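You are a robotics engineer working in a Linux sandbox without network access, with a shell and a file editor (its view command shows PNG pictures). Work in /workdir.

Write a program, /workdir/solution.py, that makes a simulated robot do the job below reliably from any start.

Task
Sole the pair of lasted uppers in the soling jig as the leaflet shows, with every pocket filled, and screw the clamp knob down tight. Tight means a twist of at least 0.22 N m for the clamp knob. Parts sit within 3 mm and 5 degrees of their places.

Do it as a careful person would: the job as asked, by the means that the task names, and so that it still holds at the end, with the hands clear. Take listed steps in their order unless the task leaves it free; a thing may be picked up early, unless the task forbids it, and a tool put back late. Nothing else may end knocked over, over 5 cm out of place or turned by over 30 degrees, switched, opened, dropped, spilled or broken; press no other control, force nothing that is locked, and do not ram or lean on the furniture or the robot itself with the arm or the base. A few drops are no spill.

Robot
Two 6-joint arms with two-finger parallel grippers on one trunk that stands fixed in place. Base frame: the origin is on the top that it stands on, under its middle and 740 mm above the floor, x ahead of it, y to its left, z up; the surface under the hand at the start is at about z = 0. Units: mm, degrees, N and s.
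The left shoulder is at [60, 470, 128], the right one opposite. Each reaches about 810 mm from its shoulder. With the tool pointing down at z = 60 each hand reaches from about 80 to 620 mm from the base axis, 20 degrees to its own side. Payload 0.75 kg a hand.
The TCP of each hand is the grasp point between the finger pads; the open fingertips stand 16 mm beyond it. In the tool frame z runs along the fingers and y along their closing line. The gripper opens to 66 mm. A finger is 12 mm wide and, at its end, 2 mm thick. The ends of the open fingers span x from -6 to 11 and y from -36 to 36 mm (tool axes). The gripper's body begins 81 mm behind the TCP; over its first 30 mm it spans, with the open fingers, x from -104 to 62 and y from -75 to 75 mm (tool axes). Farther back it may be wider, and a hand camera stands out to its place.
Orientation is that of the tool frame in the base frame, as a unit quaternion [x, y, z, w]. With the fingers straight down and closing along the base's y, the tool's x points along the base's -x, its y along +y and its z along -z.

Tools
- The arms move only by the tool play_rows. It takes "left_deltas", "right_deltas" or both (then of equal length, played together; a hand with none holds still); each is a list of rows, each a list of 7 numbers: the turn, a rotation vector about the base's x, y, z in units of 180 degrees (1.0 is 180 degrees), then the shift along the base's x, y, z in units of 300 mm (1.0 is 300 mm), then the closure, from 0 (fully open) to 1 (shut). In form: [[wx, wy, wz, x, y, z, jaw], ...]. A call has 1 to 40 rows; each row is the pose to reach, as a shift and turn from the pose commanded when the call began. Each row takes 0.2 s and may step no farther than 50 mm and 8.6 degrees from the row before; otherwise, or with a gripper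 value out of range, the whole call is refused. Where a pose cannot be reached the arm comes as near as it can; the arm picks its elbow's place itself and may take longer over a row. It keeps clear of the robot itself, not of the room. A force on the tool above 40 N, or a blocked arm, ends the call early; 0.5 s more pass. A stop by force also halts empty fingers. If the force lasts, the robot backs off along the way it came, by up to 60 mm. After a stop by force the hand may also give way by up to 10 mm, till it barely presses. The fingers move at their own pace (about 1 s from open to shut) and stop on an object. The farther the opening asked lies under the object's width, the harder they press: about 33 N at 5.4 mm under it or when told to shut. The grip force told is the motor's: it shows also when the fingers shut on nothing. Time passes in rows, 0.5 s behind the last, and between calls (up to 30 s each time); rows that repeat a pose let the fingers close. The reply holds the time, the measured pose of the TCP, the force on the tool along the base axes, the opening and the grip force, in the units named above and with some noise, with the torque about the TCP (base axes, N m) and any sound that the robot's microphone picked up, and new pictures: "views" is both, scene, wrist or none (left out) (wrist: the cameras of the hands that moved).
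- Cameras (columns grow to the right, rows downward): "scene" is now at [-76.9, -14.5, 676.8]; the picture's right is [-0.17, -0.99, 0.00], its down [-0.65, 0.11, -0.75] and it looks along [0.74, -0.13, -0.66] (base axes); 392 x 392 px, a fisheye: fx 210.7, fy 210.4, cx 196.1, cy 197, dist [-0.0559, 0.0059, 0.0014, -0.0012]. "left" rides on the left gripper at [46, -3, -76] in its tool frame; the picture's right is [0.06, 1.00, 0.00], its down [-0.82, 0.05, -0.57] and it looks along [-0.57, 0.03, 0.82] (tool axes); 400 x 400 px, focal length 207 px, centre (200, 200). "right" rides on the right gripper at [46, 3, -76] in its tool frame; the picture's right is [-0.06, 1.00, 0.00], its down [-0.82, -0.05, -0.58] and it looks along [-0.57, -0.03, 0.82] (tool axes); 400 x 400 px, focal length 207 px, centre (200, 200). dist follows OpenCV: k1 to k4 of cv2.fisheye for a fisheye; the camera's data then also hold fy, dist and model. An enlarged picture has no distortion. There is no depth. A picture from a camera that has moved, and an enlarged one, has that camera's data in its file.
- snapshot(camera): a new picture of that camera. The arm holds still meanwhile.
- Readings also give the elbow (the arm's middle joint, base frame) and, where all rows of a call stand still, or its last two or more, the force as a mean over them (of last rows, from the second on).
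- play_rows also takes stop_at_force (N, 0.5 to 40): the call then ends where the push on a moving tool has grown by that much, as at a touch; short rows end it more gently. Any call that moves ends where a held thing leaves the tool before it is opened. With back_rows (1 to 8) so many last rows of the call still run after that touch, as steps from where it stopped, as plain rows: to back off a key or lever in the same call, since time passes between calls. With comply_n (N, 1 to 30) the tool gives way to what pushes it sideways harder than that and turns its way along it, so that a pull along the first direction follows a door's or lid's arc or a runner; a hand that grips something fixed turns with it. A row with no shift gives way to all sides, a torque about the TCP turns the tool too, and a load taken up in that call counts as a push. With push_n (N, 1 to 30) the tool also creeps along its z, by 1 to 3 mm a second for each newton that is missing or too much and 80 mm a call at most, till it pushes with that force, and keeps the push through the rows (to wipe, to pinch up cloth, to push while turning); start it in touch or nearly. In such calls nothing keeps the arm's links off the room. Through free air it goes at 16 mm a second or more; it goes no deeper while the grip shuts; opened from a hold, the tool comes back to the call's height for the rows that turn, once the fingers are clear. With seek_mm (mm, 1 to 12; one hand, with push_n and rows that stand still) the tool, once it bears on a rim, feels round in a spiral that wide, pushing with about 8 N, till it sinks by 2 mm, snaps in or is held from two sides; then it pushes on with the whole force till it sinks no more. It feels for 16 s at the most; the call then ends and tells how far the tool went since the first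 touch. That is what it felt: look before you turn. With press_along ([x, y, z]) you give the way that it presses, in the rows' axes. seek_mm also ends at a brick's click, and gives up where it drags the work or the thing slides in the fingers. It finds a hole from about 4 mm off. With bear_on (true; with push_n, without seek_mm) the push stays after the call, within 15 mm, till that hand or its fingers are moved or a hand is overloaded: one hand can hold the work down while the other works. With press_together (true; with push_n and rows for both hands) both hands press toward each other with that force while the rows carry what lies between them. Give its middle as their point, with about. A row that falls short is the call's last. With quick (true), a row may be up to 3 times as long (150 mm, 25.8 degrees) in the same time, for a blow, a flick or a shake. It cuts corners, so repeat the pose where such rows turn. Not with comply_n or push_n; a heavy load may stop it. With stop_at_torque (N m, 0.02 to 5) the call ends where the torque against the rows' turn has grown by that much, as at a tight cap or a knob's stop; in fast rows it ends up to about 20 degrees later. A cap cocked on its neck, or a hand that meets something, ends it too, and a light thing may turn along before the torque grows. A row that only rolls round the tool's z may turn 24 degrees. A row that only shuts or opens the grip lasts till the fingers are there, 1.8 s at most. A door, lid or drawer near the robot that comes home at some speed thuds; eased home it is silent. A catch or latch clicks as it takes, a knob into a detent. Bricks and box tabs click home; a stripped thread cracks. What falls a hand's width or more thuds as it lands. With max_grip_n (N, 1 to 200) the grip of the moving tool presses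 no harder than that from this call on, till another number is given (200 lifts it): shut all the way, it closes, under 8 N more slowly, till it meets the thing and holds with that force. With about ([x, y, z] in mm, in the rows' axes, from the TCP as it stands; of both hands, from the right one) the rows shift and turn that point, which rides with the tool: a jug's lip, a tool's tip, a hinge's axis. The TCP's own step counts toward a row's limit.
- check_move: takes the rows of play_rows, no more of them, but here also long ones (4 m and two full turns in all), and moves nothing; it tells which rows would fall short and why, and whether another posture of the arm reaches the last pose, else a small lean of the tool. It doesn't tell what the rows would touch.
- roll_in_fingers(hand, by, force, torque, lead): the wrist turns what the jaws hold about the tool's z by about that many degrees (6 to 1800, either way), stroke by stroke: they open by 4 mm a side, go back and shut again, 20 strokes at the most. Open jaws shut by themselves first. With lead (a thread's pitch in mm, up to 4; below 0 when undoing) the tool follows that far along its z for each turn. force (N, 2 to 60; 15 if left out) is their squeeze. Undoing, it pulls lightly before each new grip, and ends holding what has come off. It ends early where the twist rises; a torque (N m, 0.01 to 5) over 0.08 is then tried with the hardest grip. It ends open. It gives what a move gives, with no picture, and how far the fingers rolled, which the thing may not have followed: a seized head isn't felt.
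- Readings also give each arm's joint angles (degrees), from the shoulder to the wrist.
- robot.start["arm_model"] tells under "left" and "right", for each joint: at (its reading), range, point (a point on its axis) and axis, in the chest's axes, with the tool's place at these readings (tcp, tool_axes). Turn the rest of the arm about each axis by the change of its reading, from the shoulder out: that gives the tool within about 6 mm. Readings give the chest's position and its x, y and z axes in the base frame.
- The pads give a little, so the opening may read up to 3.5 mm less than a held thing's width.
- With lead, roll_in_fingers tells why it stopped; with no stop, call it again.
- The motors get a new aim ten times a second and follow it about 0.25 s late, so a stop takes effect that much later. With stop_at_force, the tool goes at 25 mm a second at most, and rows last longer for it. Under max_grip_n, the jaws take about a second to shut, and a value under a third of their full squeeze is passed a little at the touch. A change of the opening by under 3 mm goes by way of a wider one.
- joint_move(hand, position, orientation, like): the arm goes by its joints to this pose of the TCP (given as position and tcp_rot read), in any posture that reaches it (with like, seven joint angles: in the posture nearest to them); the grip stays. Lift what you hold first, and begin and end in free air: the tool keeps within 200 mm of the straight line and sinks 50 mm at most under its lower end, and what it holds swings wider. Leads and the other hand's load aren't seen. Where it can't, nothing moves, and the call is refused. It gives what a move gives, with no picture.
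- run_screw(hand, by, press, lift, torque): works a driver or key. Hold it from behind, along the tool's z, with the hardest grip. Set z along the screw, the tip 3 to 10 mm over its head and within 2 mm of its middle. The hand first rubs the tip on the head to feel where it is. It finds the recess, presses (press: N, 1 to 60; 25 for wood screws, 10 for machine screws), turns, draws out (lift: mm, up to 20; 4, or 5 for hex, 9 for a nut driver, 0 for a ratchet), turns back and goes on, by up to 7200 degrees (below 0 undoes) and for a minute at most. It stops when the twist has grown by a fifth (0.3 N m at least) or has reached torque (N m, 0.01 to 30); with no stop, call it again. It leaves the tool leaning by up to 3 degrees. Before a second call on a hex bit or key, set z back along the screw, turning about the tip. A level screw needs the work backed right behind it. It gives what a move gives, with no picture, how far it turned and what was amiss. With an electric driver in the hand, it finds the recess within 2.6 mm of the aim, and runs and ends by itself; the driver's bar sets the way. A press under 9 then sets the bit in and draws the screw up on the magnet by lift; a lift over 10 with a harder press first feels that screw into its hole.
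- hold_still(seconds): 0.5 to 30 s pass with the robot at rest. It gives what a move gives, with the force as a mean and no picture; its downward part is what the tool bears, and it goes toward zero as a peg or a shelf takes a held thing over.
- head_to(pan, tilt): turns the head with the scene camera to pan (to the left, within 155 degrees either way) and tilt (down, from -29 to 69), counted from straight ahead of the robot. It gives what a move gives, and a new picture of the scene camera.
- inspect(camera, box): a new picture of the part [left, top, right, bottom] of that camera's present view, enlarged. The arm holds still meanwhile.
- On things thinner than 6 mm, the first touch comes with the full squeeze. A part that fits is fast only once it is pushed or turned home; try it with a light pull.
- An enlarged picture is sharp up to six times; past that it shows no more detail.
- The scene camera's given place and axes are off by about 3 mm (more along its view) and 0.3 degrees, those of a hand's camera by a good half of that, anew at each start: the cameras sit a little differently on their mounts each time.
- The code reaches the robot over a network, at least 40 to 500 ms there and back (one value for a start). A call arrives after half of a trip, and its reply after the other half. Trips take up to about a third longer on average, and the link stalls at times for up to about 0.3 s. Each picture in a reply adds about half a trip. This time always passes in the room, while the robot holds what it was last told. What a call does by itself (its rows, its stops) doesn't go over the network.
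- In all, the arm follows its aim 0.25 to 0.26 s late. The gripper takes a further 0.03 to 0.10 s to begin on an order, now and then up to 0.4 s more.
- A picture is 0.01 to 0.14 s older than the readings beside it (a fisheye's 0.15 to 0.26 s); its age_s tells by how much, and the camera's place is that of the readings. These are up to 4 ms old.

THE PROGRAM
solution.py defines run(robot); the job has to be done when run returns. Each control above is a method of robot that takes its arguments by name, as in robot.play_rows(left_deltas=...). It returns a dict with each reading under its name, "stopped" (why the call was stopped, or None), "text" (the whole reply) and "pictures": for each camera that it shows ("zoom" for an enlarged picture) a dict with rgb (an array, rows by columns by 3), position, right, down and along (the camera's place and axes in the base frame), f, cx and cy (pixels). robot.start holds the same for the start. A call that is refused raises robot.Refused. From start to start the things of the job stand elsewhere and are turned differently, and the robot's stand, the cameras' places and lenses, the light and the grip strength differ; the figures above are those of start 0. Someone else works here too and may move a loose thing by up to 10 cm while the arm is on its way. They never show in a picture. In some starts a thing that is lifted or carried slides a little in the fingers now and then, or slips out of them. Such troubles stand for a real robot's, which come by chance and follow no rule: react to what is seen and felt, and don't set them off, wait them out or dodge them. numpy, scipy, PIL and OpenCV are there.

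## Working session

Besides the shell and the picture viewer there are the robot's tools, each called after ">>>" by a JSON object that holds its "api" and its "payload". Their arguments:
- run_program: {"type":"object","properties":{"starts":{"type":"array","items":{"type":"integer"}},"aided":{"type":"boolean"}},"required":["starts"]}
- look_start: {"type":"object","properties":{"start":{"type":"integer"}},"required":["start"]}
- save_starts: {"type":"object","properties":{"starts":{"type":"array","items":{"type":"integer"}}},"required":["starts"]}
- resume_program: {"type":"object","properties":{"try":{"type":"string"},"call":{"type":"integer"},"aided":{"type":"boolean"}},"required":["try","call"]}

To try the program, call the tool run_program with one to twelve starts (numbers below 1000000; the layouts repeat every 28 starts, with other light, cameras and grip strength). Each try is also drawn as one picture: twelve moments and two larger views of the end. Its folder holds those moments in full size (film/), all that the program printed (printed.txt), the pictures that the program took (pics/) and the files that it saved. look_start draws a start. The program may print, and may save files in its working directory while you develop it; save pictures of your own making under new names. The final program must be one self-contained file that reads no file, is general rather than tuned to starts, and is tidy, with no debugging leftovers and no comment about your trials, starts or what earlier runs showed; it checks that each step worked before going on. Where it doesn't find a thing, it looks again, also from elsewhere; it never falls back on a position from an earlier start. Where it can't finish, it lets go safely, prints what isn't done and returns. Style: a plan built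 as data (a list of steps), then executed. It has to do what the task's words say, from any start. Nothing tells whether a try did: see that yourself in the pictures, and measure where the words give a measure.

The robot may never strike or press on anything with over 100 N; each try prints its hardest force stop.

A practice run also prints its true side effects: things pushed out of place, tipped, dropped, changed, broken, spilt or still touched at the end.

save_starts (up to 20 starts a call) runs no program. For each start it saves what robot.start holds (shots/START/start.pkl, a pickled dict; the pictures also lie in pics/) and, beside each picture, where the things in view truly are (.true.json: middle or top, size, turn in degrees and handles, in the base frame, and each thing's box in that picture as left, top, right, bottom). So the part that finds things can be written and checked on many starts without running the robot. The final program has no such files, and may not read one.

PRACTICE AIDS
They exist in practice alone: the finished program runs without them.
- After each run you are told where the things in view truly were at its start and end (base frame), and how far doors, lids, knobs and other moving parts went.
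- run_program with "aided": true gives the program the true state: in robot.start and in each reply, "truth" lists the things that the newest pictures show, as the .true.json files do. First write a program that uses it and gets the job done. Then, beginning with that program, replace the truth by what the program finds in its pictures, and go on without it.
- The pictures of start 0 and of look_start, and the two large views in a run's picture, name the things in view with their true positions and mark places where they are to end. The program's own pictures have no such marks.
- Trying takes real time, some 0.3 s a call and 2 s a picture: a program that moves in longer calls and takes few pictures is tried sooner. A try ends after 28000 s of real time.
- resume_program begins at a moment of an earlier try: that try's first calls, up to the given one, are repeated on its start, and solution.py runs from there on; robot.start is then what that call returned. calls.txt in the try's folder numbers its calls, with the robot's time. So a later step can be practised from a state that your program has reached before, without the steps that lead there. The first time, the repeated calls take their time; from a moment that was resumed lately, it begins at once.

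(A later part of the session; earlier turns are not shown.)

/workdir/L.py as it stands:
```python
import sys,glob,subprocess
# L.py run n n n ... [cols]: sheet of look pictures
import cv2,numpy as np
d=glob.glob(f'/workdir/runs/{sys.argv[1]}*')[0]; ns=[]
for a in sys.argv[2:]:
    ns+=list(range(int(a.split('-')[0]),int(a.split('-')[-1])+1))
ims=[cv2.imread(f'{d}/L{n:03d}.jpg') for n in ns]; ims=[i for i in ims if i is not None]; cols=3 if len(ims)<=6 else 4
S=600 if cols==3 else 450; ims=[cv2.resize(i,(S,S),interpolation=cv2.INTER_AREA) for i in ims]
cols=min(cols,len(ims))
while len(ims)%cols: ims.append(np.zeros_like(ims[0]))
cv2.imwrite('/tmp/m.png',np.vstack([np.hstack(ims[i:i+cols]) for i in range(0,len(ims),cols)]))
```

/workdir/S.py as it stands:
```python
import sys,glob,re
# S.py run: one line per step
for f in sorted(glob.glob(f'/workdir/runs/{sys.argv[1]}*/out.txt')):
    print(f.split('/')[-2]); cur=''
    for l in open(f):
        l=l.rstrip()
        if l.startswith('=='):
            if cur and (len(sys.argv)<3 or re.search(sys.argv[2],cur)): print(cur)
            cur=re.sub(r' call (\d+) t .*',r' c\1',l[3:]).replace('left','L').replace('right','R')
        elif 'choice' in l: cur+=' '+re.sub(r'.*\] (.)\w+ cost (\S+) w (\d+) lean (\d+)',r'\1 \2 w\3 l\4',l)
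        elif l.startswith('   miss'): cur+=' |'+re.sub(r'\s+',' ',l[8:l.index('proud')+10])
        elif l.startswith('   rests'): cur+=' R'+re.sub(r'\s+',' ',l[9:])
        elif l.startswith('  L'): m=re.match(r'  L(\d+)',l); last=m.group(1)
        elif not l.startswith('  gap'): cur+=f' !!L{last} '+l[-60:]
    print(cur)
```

View /workdir/runs/018_start0/film.png

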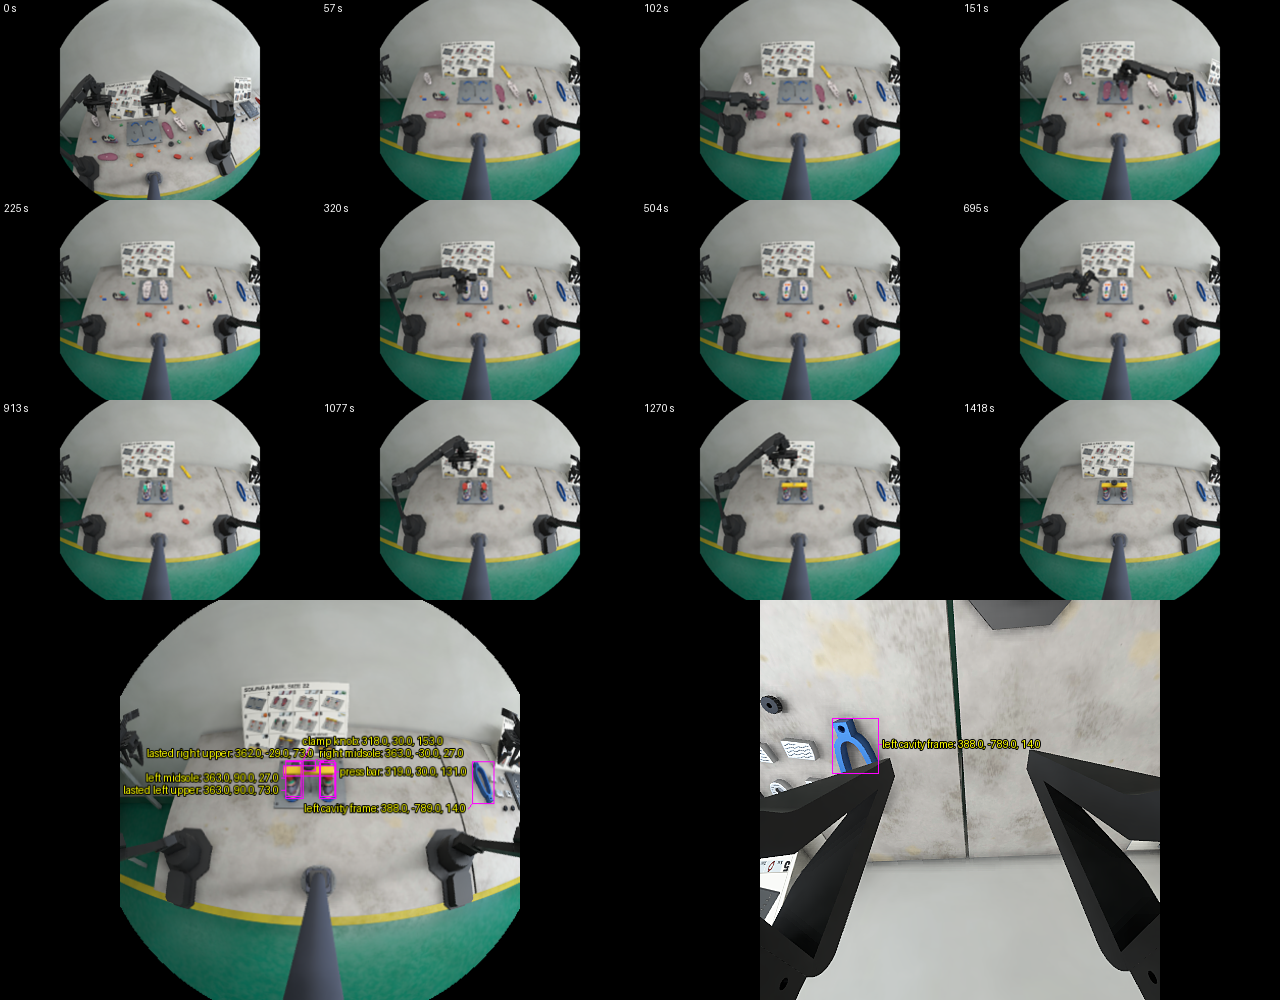

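```bash
cd /workdir && python S.py 018_start11 "!!|upper"; python S.py 018_start5 "!!|upper|bar|knob|outsole"; python L.py 018_start17 224-227 240-242 && cp /tmp/m.png /tmp/m1.png
```

```text
018_start11
L outsole c30 l 13.5 w3 l0 |[ 1.9 0.2 3.8 -0.2 0. -0. ] proud 3.9  !!L28 left outsole: the jig is not where it should be
L arch shank c162 l 3.2 w34 l6 !!L75 left arch shank: the left midsole is not where it should be
L upper c416 l 2.6 w18 l0 !!L252 left upper: the left midsole is not where it should be
L upper c446 l 2.6 w18 l0 !!L258 left upper: the lasted left upper is not where it should be
L upper c459 l 2.6 w18 l0 |[ 3.3 -1.4 7. -0.9 -0.1 0.4] proud 7.5  |[-0.4 -2.4 6.9 -1. -0.1 -0. ] proud 7.4  |[ 2.3 -0.4 7. -0.7 -0.2 -0.4] proud 7.5  |[ 1. -0.4 7. -0.8 -0.3 -0.4] proud 7.7  R[-0. -0.3 3.8 -0.7 3.8 0.3]
R upper c489 r 2.3 w18 l0 |[ 1.2 0.5 -0.2 -0.3 -0.2 0.3] proud 0.1  R[ 0.2 0.5 -0.6 0.5 0.6 -0.5]
L cap c537 l 3.6 w28 l6 !!L341 left cap: the lasted left upper is not where it should be
L cap c561 l 3.6 w28 l6 !!L344 left cap: the lasted left upper is not where it should be
L cap c585 l 3.6 w28 l6 |[-3.7 1.4 13.7 1.3 1.1 0. ] proud 14.3 !!L353 left cap: the lasted left upper is not where it should be
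L cap c615 l 3.6 w28 l6 |[-2.7 1.3 13.3 1.5 0.6 -0. ] proud 13.8 |[-1. 0.4 12.3 1.6 0.4 -0.2] proud 12.8 !!L366 left cap: the lasted left upper is not where it should be
L cap c649 l 3.6 w28 l6 !!L369 left cap: the lasted left upper is not where it should be
L cap c672 l 3.6 w28 l6 !!L378 left cap: the lasted left upper is not where it should be !!L378 Not done: left cap, right cap, press bar, clamp knob !!L378 END calls 691 t 1571.3 real 2214
018_start5
L outsole c30 l 3.2 w56 l0 |[ 0.1 -0.2 0.8 0.3 -1.1 -0. ] proud 2.3  R[-0.1 0.1 -0.1 1.5 -1.5 0.1]
R outsole c49 r 2.9 w56 l6 |[-0.5 0.4 0.7 0.4 -0.1 0.4] proud 1.1  R[-0.4 0.3 0.6 0.6 -0.2 0.3]
L inner pad c231 l 4.9 w18 l12 |[-0.7 0.3 9. -0.8 0.8 0.2] proud 3.1  |[-0.9 -0.2 9.8 -1.6 1.3 0. ] proud 4.1  !!L114 left inner pad: the left midsole is not where it should be
L upper c370 l 2.6 w18 l0 |[-0.1 -0.7 2.1 -0.4 -0.2 -0. ] proud 2.5  R[-0.3 -0. -0.2 0.5 -0.3 -0.5]
R upper c388 r 2.4 w18 l0 |[ 0.5 1.7 -0.6 0.9 0.2 -0.6] proud -0.2 R[ 0. 0.8 -0.2 -0. 0.4 -0.3]
press bar c516 r 3.7 w28 l6 |[-0.2 0.4 4.5 0.8 0.6 0.1] proud 5.5  |[-0.4 -0.1 6.7 0.9 1.5 -0.2] proud 8.9  |[-1. -0. 7.7 1.3 0.9 0.2] proud 9.2  |[-1. -0.1 8.5 0.7 1.3 0.1] proud 10.4 R[-0.1 -0.1 5.4 0.1 1.5 0.2]
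clamp knob c576 r 3.1 w36 l6 |[ 0.8 -0.1 -1.1 0. 0.2 0.1] proud -1.1 R[-0.1 -0. -3.6 -0.2 -1.3 -0.3] !!L358 END calls 594 t 1559.2 real 2070
```

View /tmp/m1.png

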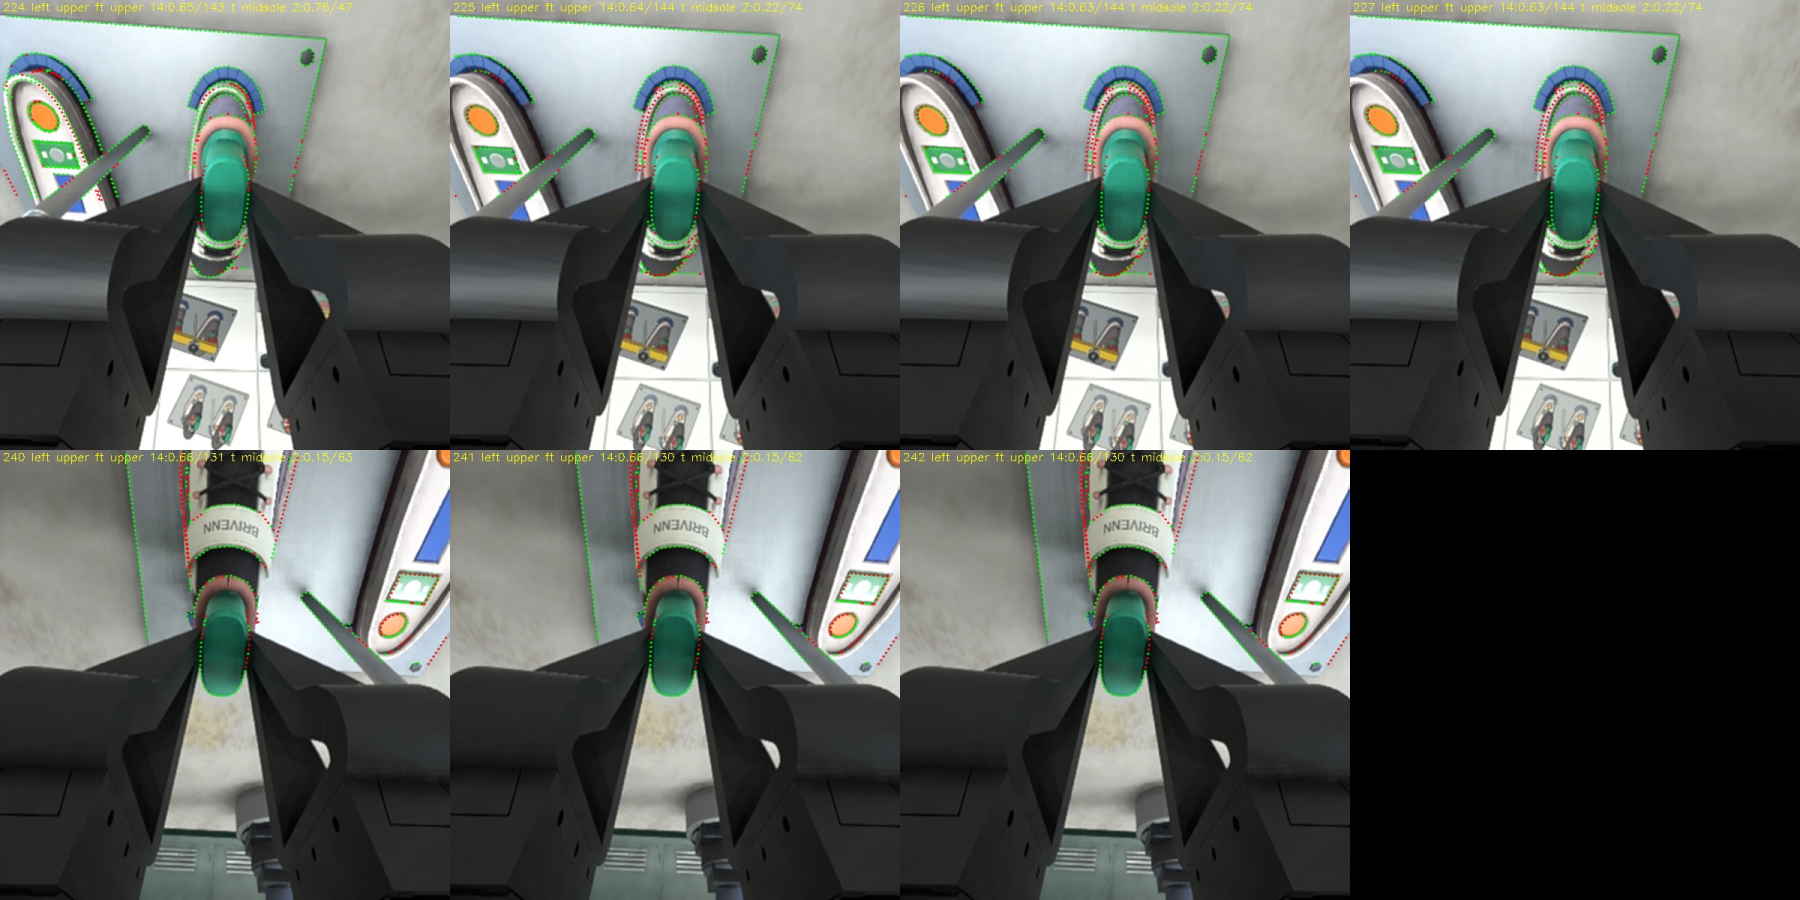

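```bash
cd /workdir && ls && wc -l src/*.py *.py && cat mk.py && cat t_dev.py
```

```text
L.py
S.py
a.py
armobs.pkl
dev.py
explib.py
jigobs.pkl
jigobs2.pkl
kin.py
m_arm.py
m_cams.py
m_finger.py
m_fric.py
m_jig.py
m_jig2.py
m_jig3.py
m_leaf.py
m_mos.py
m_parts.py
m_plan.py
m_ref.py
m_seat.py
m_sur.py
m_sur2.py
m_upper.py
mk.py
model_bar.pkl
model_cap.pkl
model_knob.pkl
model_light.pkl
model_midsole.pkl
model_outsole.pkl
model_pad.pkl
model_shank.pkl
model_upper.pkl
mont.py
partviews.pkl
pics
runs
shots
solution.py
src
start0
t_cal.py
t_col.py
t_dev.py
t_fine.py
t_fric.py
t_prec.py
t_sur.py
   121 src/a_geo.py
   309 src/b_fit.py
   225 src/c_arm.py
   192 src/d_shapes.py
   277 src/e_scene.py
   122 src/f_plan.py
   312 src/g_job.py
    11 L.py
    15 S.py
    10 a.py
    92 dev.py
    35 explib.py
    22 kin.py
    31 m_arm.py
    33 m_cams.py
    30 m_finger.py
    20 m_fric.py
    68 m_jig.py
    17 m_jig2.py
    21 m_jig3.py
    17 m_leaf.py
    10 m_mos.py
    76 m_parts.py
    17 m_plan.py
    22 m_ref.py
    18 m_seat.py
    24 m_sur.py
    12 m_sur2.py
    20 m_upper.py
     6 mk.py
    14 mont.py
  1663 solution.py
    49 t_cal.py
    34 t_col.py
   100 t_dev.py
    16 t_fine.py
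    20 t_fric.py
    19 t_prec.py
    12 t_sur.py
  4112 total
import sys,glob
# mk.py [extra file | python statement]... -> solution.py from src/*.py
s=''.join(open(f).read() for f in sorted(glob.glob('src/*.py')))
import base64
for e in sys.argv[1:]: s+='\nRESUME='+repr(base64.b64encode(open(e,'rb').read()))+'\n' if e.endswith('.pkl') else '\n\n'+(open(e).read() if e.endswith('.py') else e+'\n')
open('solution.py','w').write(s); compile(s,'solution.py','exec'); print(len(s.splitlines()),'lines')
import pickle, time, traceback, copy, builtins
_OUT = []
def print(*a, **k):
    _OUT.append(' '.join(map(str, a)))
np.set_printoptions(precision=2, suppress=True, linewidth=200)
LOG, STATE, _look, _run, _tiles = [], dict(step='prep', n=0), Scene.look, run, Scene.tiles
def _draw(fit, view, text):
    im = cv2.resize(np.clip(view.rgb[..., ::-1], 0, 255).astype(np.uint8), None, fx=1.5, fy=1.5, interpolation=cv2.INTER_CUBIC)
    for e, (f, w) in zip(fit.edges, fit.picks):
        for u, k in zip(e.pixels, w):
            cv2.circle(im, tuple(np.round(((u + .5) * 1.5 - .5) * 16).astype(int)), 14, (0, 255, 0) if k > .4 else (0, 0, 255), -1, cv2.LINE_AA, 4)
    cv2.putText(im, text, (3, 14), 0, .5, (0, 255, 255))
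    return im
def look(self, arm, view, focus, *a, **k):
    fit = _look(self, arm, view, focus, *a, **k); STATE['n'] += 1; n = STATE['n']
    txt = ' '.join(f'{t.name[-11:]}:{fit.score[t]:.2f}/{fit.count[t]:.0f}' for t in focus)
    d = untwist(inv(arm.pose()) @ arm.pose(fit.values))
    if VERBOSE: print(f'  L{n} {txt} sur {fit.surprise:.1f} arm {d[:3].round(1)} own {(fit.values[focus[0].name] - self.belief[focus[0].name]).round(1)}')
    cv2.imwrite(f'L{n:03d}.jpg', _draw(fit, view, f'{n} {STATE["step"]} {txt}'))
    LOG.append(dict(n=n, step=STATE['step'], view={**view.__dict__, 'rgb': view.rgb.astype(np.uint8)}, cam=arm.camera(fit.values), tool=arm.pose(fit.values), gap=arm.gap, side=arm.side, joints=arm.joints,
                    focus=[t.name for t in focus], things={t.name: (t.kind.name, t.pose(fit.values)) for t in self.things()}))
    return fit
def tiles(self):
    v = _tiles(self); LOG.append(dict(n=-1, tiles=[{**t.__dict__, 'rgb': t.rgb.astype(np.uint8)} for t in v])); return v
Scene.look, Scene.tiles = look, tiles
def _wrap(cls, name, after):
    old = getattr(cls, name)
    def new(self, *a, **k):
        r = old(self, *a, **k); after(self, r, *a, **k); return r
    setattr(cls, name, new)
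_wrap(Arm, 'set_gap', lambda s, r, g: print(f'  gap {g:.1f} -> {s.gap} {s.grip}N z {s.pose()[2,3]:.1f} F {s.force}'))
_wrap(Job, 'choose', lambda s, r, step, *a: print(f'  choice {r[0].name} {r[0].pose()[:2,3].round()} {r[1].arm.side} cost {r[1].cost:.1f} w {r[1].grasp.width:.0f} lean {np.degrees(np.arccos(min(1,-r[1].grasp.tool[2,2]))):.0f}', 'RELAY' if r[2] is not None else ''))
class Counting:
    def __init__(s, r): s.r, s.start, s.Refused, s.calls, s.clock = r, r.start, r.Refused, 0, 0
    def __getattr__(s, name):
        def f(**k):
            rep = getattr(s.r, name)(**k); s.calls += 1; s.clock = rep.get('clock', s.clock)
            for key in rep:
                if 'sound' in key or 'hear' in key: print('  SOUND', rep[key])
            if rep.get('stopped'): print('  STOP', name, rep['stopped'])
            if name == 'roll_in_fingers': print(rep['text'][:400])
            return rep
        return f
STOP, TOURS, RESUME, MOVES, VERBOSE = None, (), None, False, True
def _go(s, r, goal, step=25.0, **k):
    if MOVES and step <= 8: print('    go', step, (s.pose()[:3, 3] - goal[:3, 3]).round(1), untwist(s.pose() @ inv(goal))[3:].round(1))
_wrap(Arm, 'go', _go)
def dump(job):
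    nm = lambda p: None if p is None else getattr(p, 'name', None) or p.side
    return dict(belief=job.belief.__dict__, calls=job.robot.calls, placed={k: v.name for k, v in job.placed.items()},
                arms=[{k: v for k, v in a.__dict__.items() if k not in ('robot', 'belief', 'reply')} for a in job.arms],
                things={t.name: {**{k: v for k, v in t.__dict__.items() if k not in ('belief', 'kind')}, 'parent': nm(t.parent)} for t in [job.scene.jig, job.scene.leaflet] + job.scene.parts})
def restore(robot, d):
    init = Arm.__init__
    def fake(self, robot, side, belief): self.__dict__.update(d['arms'][side == 'right']); self.robot, self.belief = robot, belief
    Arm.__init__ = fake; job = Job(robot); Arm.__init__ = init
    job.belief.__dict__.update(d['belief']); T = {t.name: t for t in [job.scene.jig, job.scene.leaflet] + job.scene.parts}; T.update({a.side: a for a in job.arms})
    for n, v in d['things'].items(): T[n].__dict__.update(v); T[n].parent = T.get(v['parent'])
    job.placed = {k: T[v] for k, v in d['placed'].items()}
    return job
def tour(job, step):
    part = job.placed[step.name]; STATE['step'] = 'tour ' + step.name; ground = job.scene.ground()
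    for side in ('left', 'right'):
        arm = job.arms[side == 'right']; sign = SIDES[side]; arm.closure = 0.0; n = 0
        c = carry(job.scene.jig.pose(), [-10, 50 * sign, part.pose()[2, 3] + part.kind.height / 2])
        for yaw, lean, bearing, dist in ((0, 5, 0, 200), (90, 10, -90, 200), (-90, 25, -90, 210), (170, 10, -30, 200), (-140, 30, -40, 220), (40, 35, -50, 210), (-40, 20, -40, 190), (130, 25, -60, 220)):
            R = turn('z', sign * bearing) @ turn('y', -lean) @ turn('z', sign * (yaw - bearing)) @ DOWN
            for extra in (0, 30, 60):
                T = shift(*(c - (dist + extra) * carry(R, [-0.12, 0, 0.99]) - carry(R, arm.mount()[:3, 3]))) @ R
                if arm.slack(arm.solve(T)) < 0 or ground.room(carry(shift(z=-10) @ T, hand_points(FULL_GAP))) < 11: continue
                try: job.travel(arm, T); job.observe(arm, [job.scene.jig], least=0.0)
                except Trouble as e: print(e)
                break
def _step(name):
    old = getattr(Job, name)
    def new(self, step):
        STATE['step'] = step.name; print(f'== {step.name} call {self.robot.calls} t {self.robot.clock:.0f}')
        pickle.dump(dump(self), open(f'state_{self.robot.calls}.pkl', 'wb'))
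        if step.name == STOP: raise SystemExit
        r = old(self, step)
        if step.name in TOURS: tour(self, step)
        return r
    setattr(Job, name, new)
for _n in {s.action for s in PLAN}: _step(_n)
def run(robot):
    robot = Counting(robot); t0 = time.time()
    try:
        if RESUME:
            d = pickle.loads(__import__('base64').b64decode(RESUME)); robot.calls = d['calls']; job = restore(robot, d)
            if 'EXPERIMENT' in globals(): EXPERIMENT(job)
            else:
                for step in PLAN:
                    if step.name not in job.placed and not job.carry_out(step): break
                job.clear_hands()
        else: _run(robot)
    except SystemExit: pass
    except Exception: print('CRASH', traceback.format_exc())
    print('END calls', robot.calls, 't', robot.clock, 'real', round(time.time() - t0))
    pickle.dump(LOG, open('log.pkl', 'wb')); open('out.txt', 'w').write('\n'.join(_OUT) + '\n')
    builtins.print('\n'.join(l[-300:] for l in _OUT if not l.startswith((' ', '==')))[-700:])
```

```bash
cd /workdir && cat src/g_job.py
```

```text
# ---------------------------------------------------------------- the job

Step = namedtuple('Step', 'action name side kind base seat entry', defaults=[None] * 5)
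"""Put a part of a kind on the base at the seat (in the base's frame); it is guided over the last entry mm."""


def soling_plan():
    def pocket(side, centre):
        return shift(centre[0], centre[1] * SIDES[side], MIDSOLE_BED - POCKET_DEPTH)

    def place(side, name, *details):
        return Step('place', f'{side} {name}', side, *details)

    steps = [place(side, 'outsole', OUTSOLE[side], 'jig', shift(2.4, 62 * sign, PLATE_TOP), 6) for side, sign in SIDES.items()]
    steps += [place(side, 'midsole', MIDSOLE[side], f'{side} outsole', shift(z=OUTSOLE_FLOOR), 6) for side in SIDES]
    steps += [place(side, kind.name, kind, f'{side} midsole', pocket(side, centre), POCKET_DEPTH)
              for kind, centre in ((SHANK, SHANK_POCKET), (LIGHT, LIGHT_POCKET)) for side in SIDES]
    steps += [place(side, f'{where} pad', PAD, f'{side} midsole', pocket(side, centre), POCKET_DEPTH)
              for side in SIDES for where, centre in zip(('heel', 'outer', 'inner'), ROUND_POCKETS)]
    steps += [place(side, 'upper', UPPER[side], f'{side} midsole', shift(z=MIDSOLE_BED), 6) for side in SIDES]
    steps += [place(side, 'cap', CAP, f'{side} upper', shift(NECK_X, 0, NECK_TOP - 10), 10) for side in SIDES]
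    steps += [Step('place', 'press bar', None, BAR, 'jig', flat(STUD_X, 0, 122, 90), STUD_TOP - 122)]
    steps += [Step('place', 'clamp knob', None, KNOB, 'jig', shift(STUD_X, 0, STUD_TOP - 2), 2)]
    return steps


PLAN = soling_plan()


class Job:
    """Carries out the steps of the plan."""

    def __init__(self, robot):
        self.robot, self.belief = robot, Belief()
        self.arms = [Arm(robot, side, self.belief) for side in SIDES]
        self.scene = Scene(robot, self.belief, [step.kind for step in PLAN if step.kind])
        self.placed = {'jig': self.scene.jig}

    # getting about

    def held(self, arm):
        return next((part for part in self.scene.parts if part.known and part.parent is arm), None)

    @staticmethod
    def rest(arm):
        return arm.solve(shift(230, 560 * SIDES[arm.side], 330) @ DOWN)

    def park(self, arm):
        if norm(arm.joints - self.rest(arm)) > 10:
            self.drive(arm, self.rest(arm))

    def drive(self, arm, joints):
        part = self.held(arm)
        points = hand_points(max(arm.gap, FULL_GAP * (1 - arm.closure)))
        if part:
            points = np.vstack([points, carry(part.local(), part.kind.skin)])
        arm.follow(route(arm, self.scene.ground(part), points, joints))

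    @staticmethod
    def rise(arm, height):
        """Go straight up; after a stop, this also makes the commanded pose known again."""
        T = arm.pose()
        stages = [raised(arm, T, T[2, 3] + height * share) for share in np.linspace(0.2, 1, 5)]
        arm.follow([joints for joints in stages if joints is not None] or [arm.joints], learn=arm.synced)
        if not arm.synced:
            arm.jump(arm.joints)

    def travel(self, arm, T):
        """Go to T, or as near as the arm reaches, with the other arm out of the way."""
        for other in self.arms:
            if other is not arm:
                self.park(other)
        joints = raised(arm, T, 0)
        if joints is None:
            raise Trouble('the pose is out of reach')
        self.drive(arm, joints)

    # finding things

    def survey(self):
        scene = self.scene
        views = scene.tiles()
        if not scene.jig.known:
            scene.find_fixtures(views)
        scene.find_parts(views, scene.head_camera, ['head'], scene.loose())

    def prepare(self):
        for arm in self.arms:
            arm.jump(self.rest(arm))
        self.survey()
        for arm in self.arms:
            self.calibrate(arm)

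    def calibrate(self, arm):
        """Learn the arm's errors from looks at the jig in various postures."""
        sign, jig, ground, count = SIDES[arm.side], self.scene.jig, self.scene.ground(), 0
        for yaw, lean, bearing, distance in ((0, 10, -40, 340), (80, 15, -100, 340), (-60, 22, -60, 320), (-140, 22, -50, 320),
                                             (30, 25, -30, 320), (-100, 12, -60, 330), (120, 22, -70, 320), (-30, 28, -90, 320)):
            R = turn('z', sign * bearing) @ turn('y', -lean) @ turn('z', sign * (yaw - bearing)) @ DOWN
            eye = carry(jig.pose(), [0, 10 * sign, 10]) - distance * carry(R, [-0.2, 0, 0.98])
            T = shift(*(eye - carry(R, arm.mount()[:3, 3]))) @ R
            if count == 5 or arm.slack(arm.solve(T)) < 0 or ground.room(carry(shift(z=-20) @ T, hand_points(FULL_GAP))) < 15:
                continue
            self.travel(arm, T)
            view = arm.view()
            if not count:
                self.fit_mount(arm, view)
            rolls = [{(arm.groups[0], 5): roll} for roll in ((0,) if count else (-5, 0, 5))]
            fit = self.scene.look(arm, view, [jig], 24 if count else 40, rolls, (10, 5, 3, 2), near=0)
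            if fit.score[jig] > 0.5:
                self.belief.accept(fit)
                count += 1
        if count < 2:
            raise Trouble(f'the {arm.side} hand does not see the jig')

    def fit_mount(self, arm, view):
        def layout_from(values):
            return [(view, FINGERS[s], inv(arm.mount(values)) @ shift(y=s * arm.gap / 2), True) for s in (-1, 1)]

        depths = [{(arm.groups[2], 2): z} for z in (-6, -3, 0, 3, 6)]
        self.belief.accept(self.belief.fit(arm.groups[2:], layout_from, guesses=depths))

    def observe(self, arm, focus, search=0, least=0.4):
        """Look at these things with the hand's camera and take in what is seen."""
        view, fits = arm.view(), []
        for reach in sorted({search, 10, 30}):
            fits.append(self.scene.look(arm, view, focus, reach))
            if fits[-1].score[focus[0]] > 0.72:
                break
        fit = max(fits, key=lambda fit: fit.score[focus[0]] - fit.surprise / 100)
        for thing in focus:
            if fit.score[thing] < (least if thing is focus[0] else 0.25 * (fit.count[thing] > 40)):
                raise Trouble(f'the {thing.kind.name} is not where it should be')
        self.belief.accept(fit)
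        return fit

    def step_back(self, arm):
        """Move the hand so that its camera sees aslant what lies below the fingers."""
        T, ground = arm.pose(), self.scene.ground()
        back = unit(T[:3, 0] * [1, 1, 0])
        for way, lift in ((60, 0), (60, 25), (35, 0)):
            goal = shift(*(way * back)) @ shift(z=lift) @ T
            if arm.slack(arm.solve(goal)) >= 0 and ground.room(carry(goal, hand_points(FULL_GAP))) >= 8:
                return self.travel(arm, goal)

    # picking and placing

    def candidates(self, step):
        """The loose parts that suit a step; each side keeps to those that lie farthest out on it."""
        parts = [part for part in self.scene.loose(step.kind) if part.known]
        if not parts:
            raise Trouble(f'no {step.kind.name} is in sight')
        count = sum(other.kind is step.kind and other.side == step.side and other.name not in self.placed for other in PLAN)
        return sorted(parts, key=lambda part: -SIDES.get(step.side, 0) * part.pose()[1, 3])[:count]

    def choose(self, step):
        """The part for a step, how to move it, and a spot on the table if it has to be set down on the way."""
        target, ground, options = self.placed[step.base].pose() @ step.seat, self.scene.ground(), []
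        places = {arm: stations(arm, ground, step.kind, shift(z=self.standoff(step)) @ target, step.entry + 6) for arm in self.arms}
        for part in self.candidates(step):
            ground = self.scene.ground(part)
            picks = {arm: stations(arm, ground, step.kind, part.pose(), 30) for arm in self.arms}
            choice = min((best_choice(arm, step.kind, picks[arm], places[arm]) for arm in self.arms), key=lambda c: c.cost)
            options.append((choice.cost, min(map(min, picks.values())), part, choice, ground, picks))
        cost, _, part, choice, ground, picks = min(options, key=lambda option: option[:2])
        if cost > 16:
            detour, first_leg, spot = relay(self.arms, ground, part, picks, places)
            if detour < cost + 4:
                return part, first_leg, spot
        if cost == np.inf:
            raise Trouble(f'the {step.kind.name} cannot be reached')
        return part, choice, None

    @staticmethod
    def standoff(step):
        """How far above its seat a part is let go: the fingertips cannot follow it into a pocket."""
        return step.entry - step.kind.grips[0].tips + 0.6 if step.entry == step.kind.height else 0.0

    def pick(self, part, choice):
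        arm, grasp = choice.arm, choice.grasp

        def goal(height=0.0):
            return shift(z=height) @ part.pose() @ turn('z', choice.pick_turn) @ grasp.tool

        room = self.scene.ground(part).room(carry(goal(), hand_points(grasp.width + 5)))
        arm.closure = max(0.0, 1 - (grasp.width + 5 + np.clip(room - 1, 0, 7)) / FULL_GAP)
        above = part.kind.height - part.kind.grips[0].tips + 7
        self.travel(arm, goal(above + 60))
        part.loosen(lying(3, 3))
        self.observe(arm, [part], search=20)
        arm.go(goal(above))
        part.loosen(lying(1, 1))
        self.observe(arm, [part])
        arm.settle(goal(above), 1.5, 4, 2)
        arm.go(goal(), 4)
        arm.settle(goal(), 2.5, 1.2, 2)
        found = inv(arm.pose()) @ part.pose() @ turn('z', choice.pick_turn)
        arm.set_gap(0)
        if not grasp.width - 4.5 < arm.gap < grasp.width + 2.5:
            raise Trouble(f'the fingers did not close on the {part.kind.name}')
        pivot = grasp.tool @ shift(*FINGERTIP.mean(0))
        miss = untwist(inv(pivot) @ grasp.tool @ found @ pivot) * [1, 0, 1, 0.5, 1, 0]
        part.put(inv(grasp.tool) @ pivot @ twist(miss) @ inv(pivot), [1.2, 0.7, 1.2, 1.5, 2, 2], arm, pivot)
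        part.width = grasp.width
        arm.go(shift(z=25) @ arm.pose(), 8)

    def lay_down(self, part, spot):
        """Set a held part on the table, and let go."""
        arm = part.parent
        goal = spot @ inv(part.local())
        self.travel(arm, shift(z=30) @ goal)
        arm.go(shift(z=-4) @ goal, 4, learn=False)
        arm.set_gap(part.width + 9)
        part.put(spot, lying(2, 2))
        self.rise(arm, 45)

    def insert(self, part, choice, step):
        """Set a held part on its seat, and let go."""
        arm, base, entry, standoff = choice.arm, self.placed[step.base], step.entry, self.standoff(step)
        seat = step.seat @ turn('z', choice.place_turn)

        def goal(height):
            return shift(z=height) @ base.pose() @ seat @ inv(part.local())

        def observe():
            part.loosen(free(0.5, 0.7))
            self.observe(arm, [part, base])

        self.travel(arm, goal(entry + 30))
        if base is not self.scene.jig:
            base.loosen(lying(0.3, 0.3))
        observe()
        lead = np.zeros(3)
        for attempt in range(4):
            arm.go(goal(entry + 5), 8)
            observe()
            heights = entry + 2, max(entry - 6, standoff - 1), standoff - 2.5
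            arm.wiggle_in(*(shift(*lead) @ goal(height) for height in heights), 2.0, 0.8)
            observe()
            miss = inv(base.pose() @ seat) @ part.pose()
            proud = carry(miss, at_height(part.kind.blocks[0][0], 0))[:, 2].max() - standoff
            print('   miss', untwist(miss).round(1), 'proud', round(proud, 1), arm.force)
            if proud < 3.0 or attempt == 3:
                break
            lead[:2] += 0.6 * (base.pose() @ seat - part.pose())[:2, 3]
        else:
            raise Trouble(f'the {part.kind.name} does not go into its place')
        arm.set_gap(part.width + 5)
        part.put(seat, [0.4, 0.4, 2.5, 2, 2, 1.5], base)
        self.rise(arm, 30)
        arm.closure = 0.0
        self.step_back(arm)
        self.observe(arm, [part], least=0.0)
        print('   rests', self.belief[part.name].round(1))
        part.put(part.before @ twist(self.belief[part.name] * [1, 1, 0, 0, 0, 1]), [0.4, 0.4, 0.2, 0.1, 0.1, 0.3], base)

    def place(self, step):
        part, choice, spot = self.choose(step)
        if spot is not None:
            self.pick(part, choice)
            self.lay_down(part, spot @ turn('z', choice.place_turn))
            part, choice, _ = self.choose(step)
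        self.pick(part, choice)
        self.insert(part, choice, step)
        part.done, self.placed[step.name] = True, part

    # when something goes wrong

    def empty_hand(self, arm):
        """Get a hand empty and up in free air, from whatever state."""
        part = self.held(arm)
        if part and arm.gap < part.width - 5:
            part.known, part = False, None
        if not part and arm.closure > 0.95:
            arm.set_gap(arm.gap + 8)
        if arm.pose()[2, 3] < 200 or not arm.synced:
            self.rise(arm, 45)
        if part:
            ground, points = self.scene.ground(part), hand_points(part.width + 9)
            spots = [spot @ turn('z', t) for spot in free_spots(ground, part.kind, (220, 0.5 * arm.shoulder[1])) for t in part.kind.turns]
            self.lay_down(part, min(spots, key=lambda spot: station_cost(arm, ground, points, spot @ inv(part.local()), 30)))

    def clear_hands(self):
        for arm in self.arms:
            self.empty_hand(arm)
        for arm in self.arms:
            self.park(arm)

    def carry_out(self, step):
        """Do a step; after a mishap, take stock and begin it again."""
        for attempt in range(6):
            try:
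                if attempt:
                    self.clear_hands()
                    self.survey()
                getattr(self, step.action)(step)
                return True
            except (Trouble, self.robot.Refused) as trouble:
                print(f'{step.name}: {trouble}')
        return False


def run(robot):
    job = Job(robot)
    job.prepare()
    for number, step in enumerate(PLAN):
        if not job.carry_out(step):
            print('Not done:', ', '.join(step.name for step in PLAN[number:]))
            break
    job.clear_hands()
```

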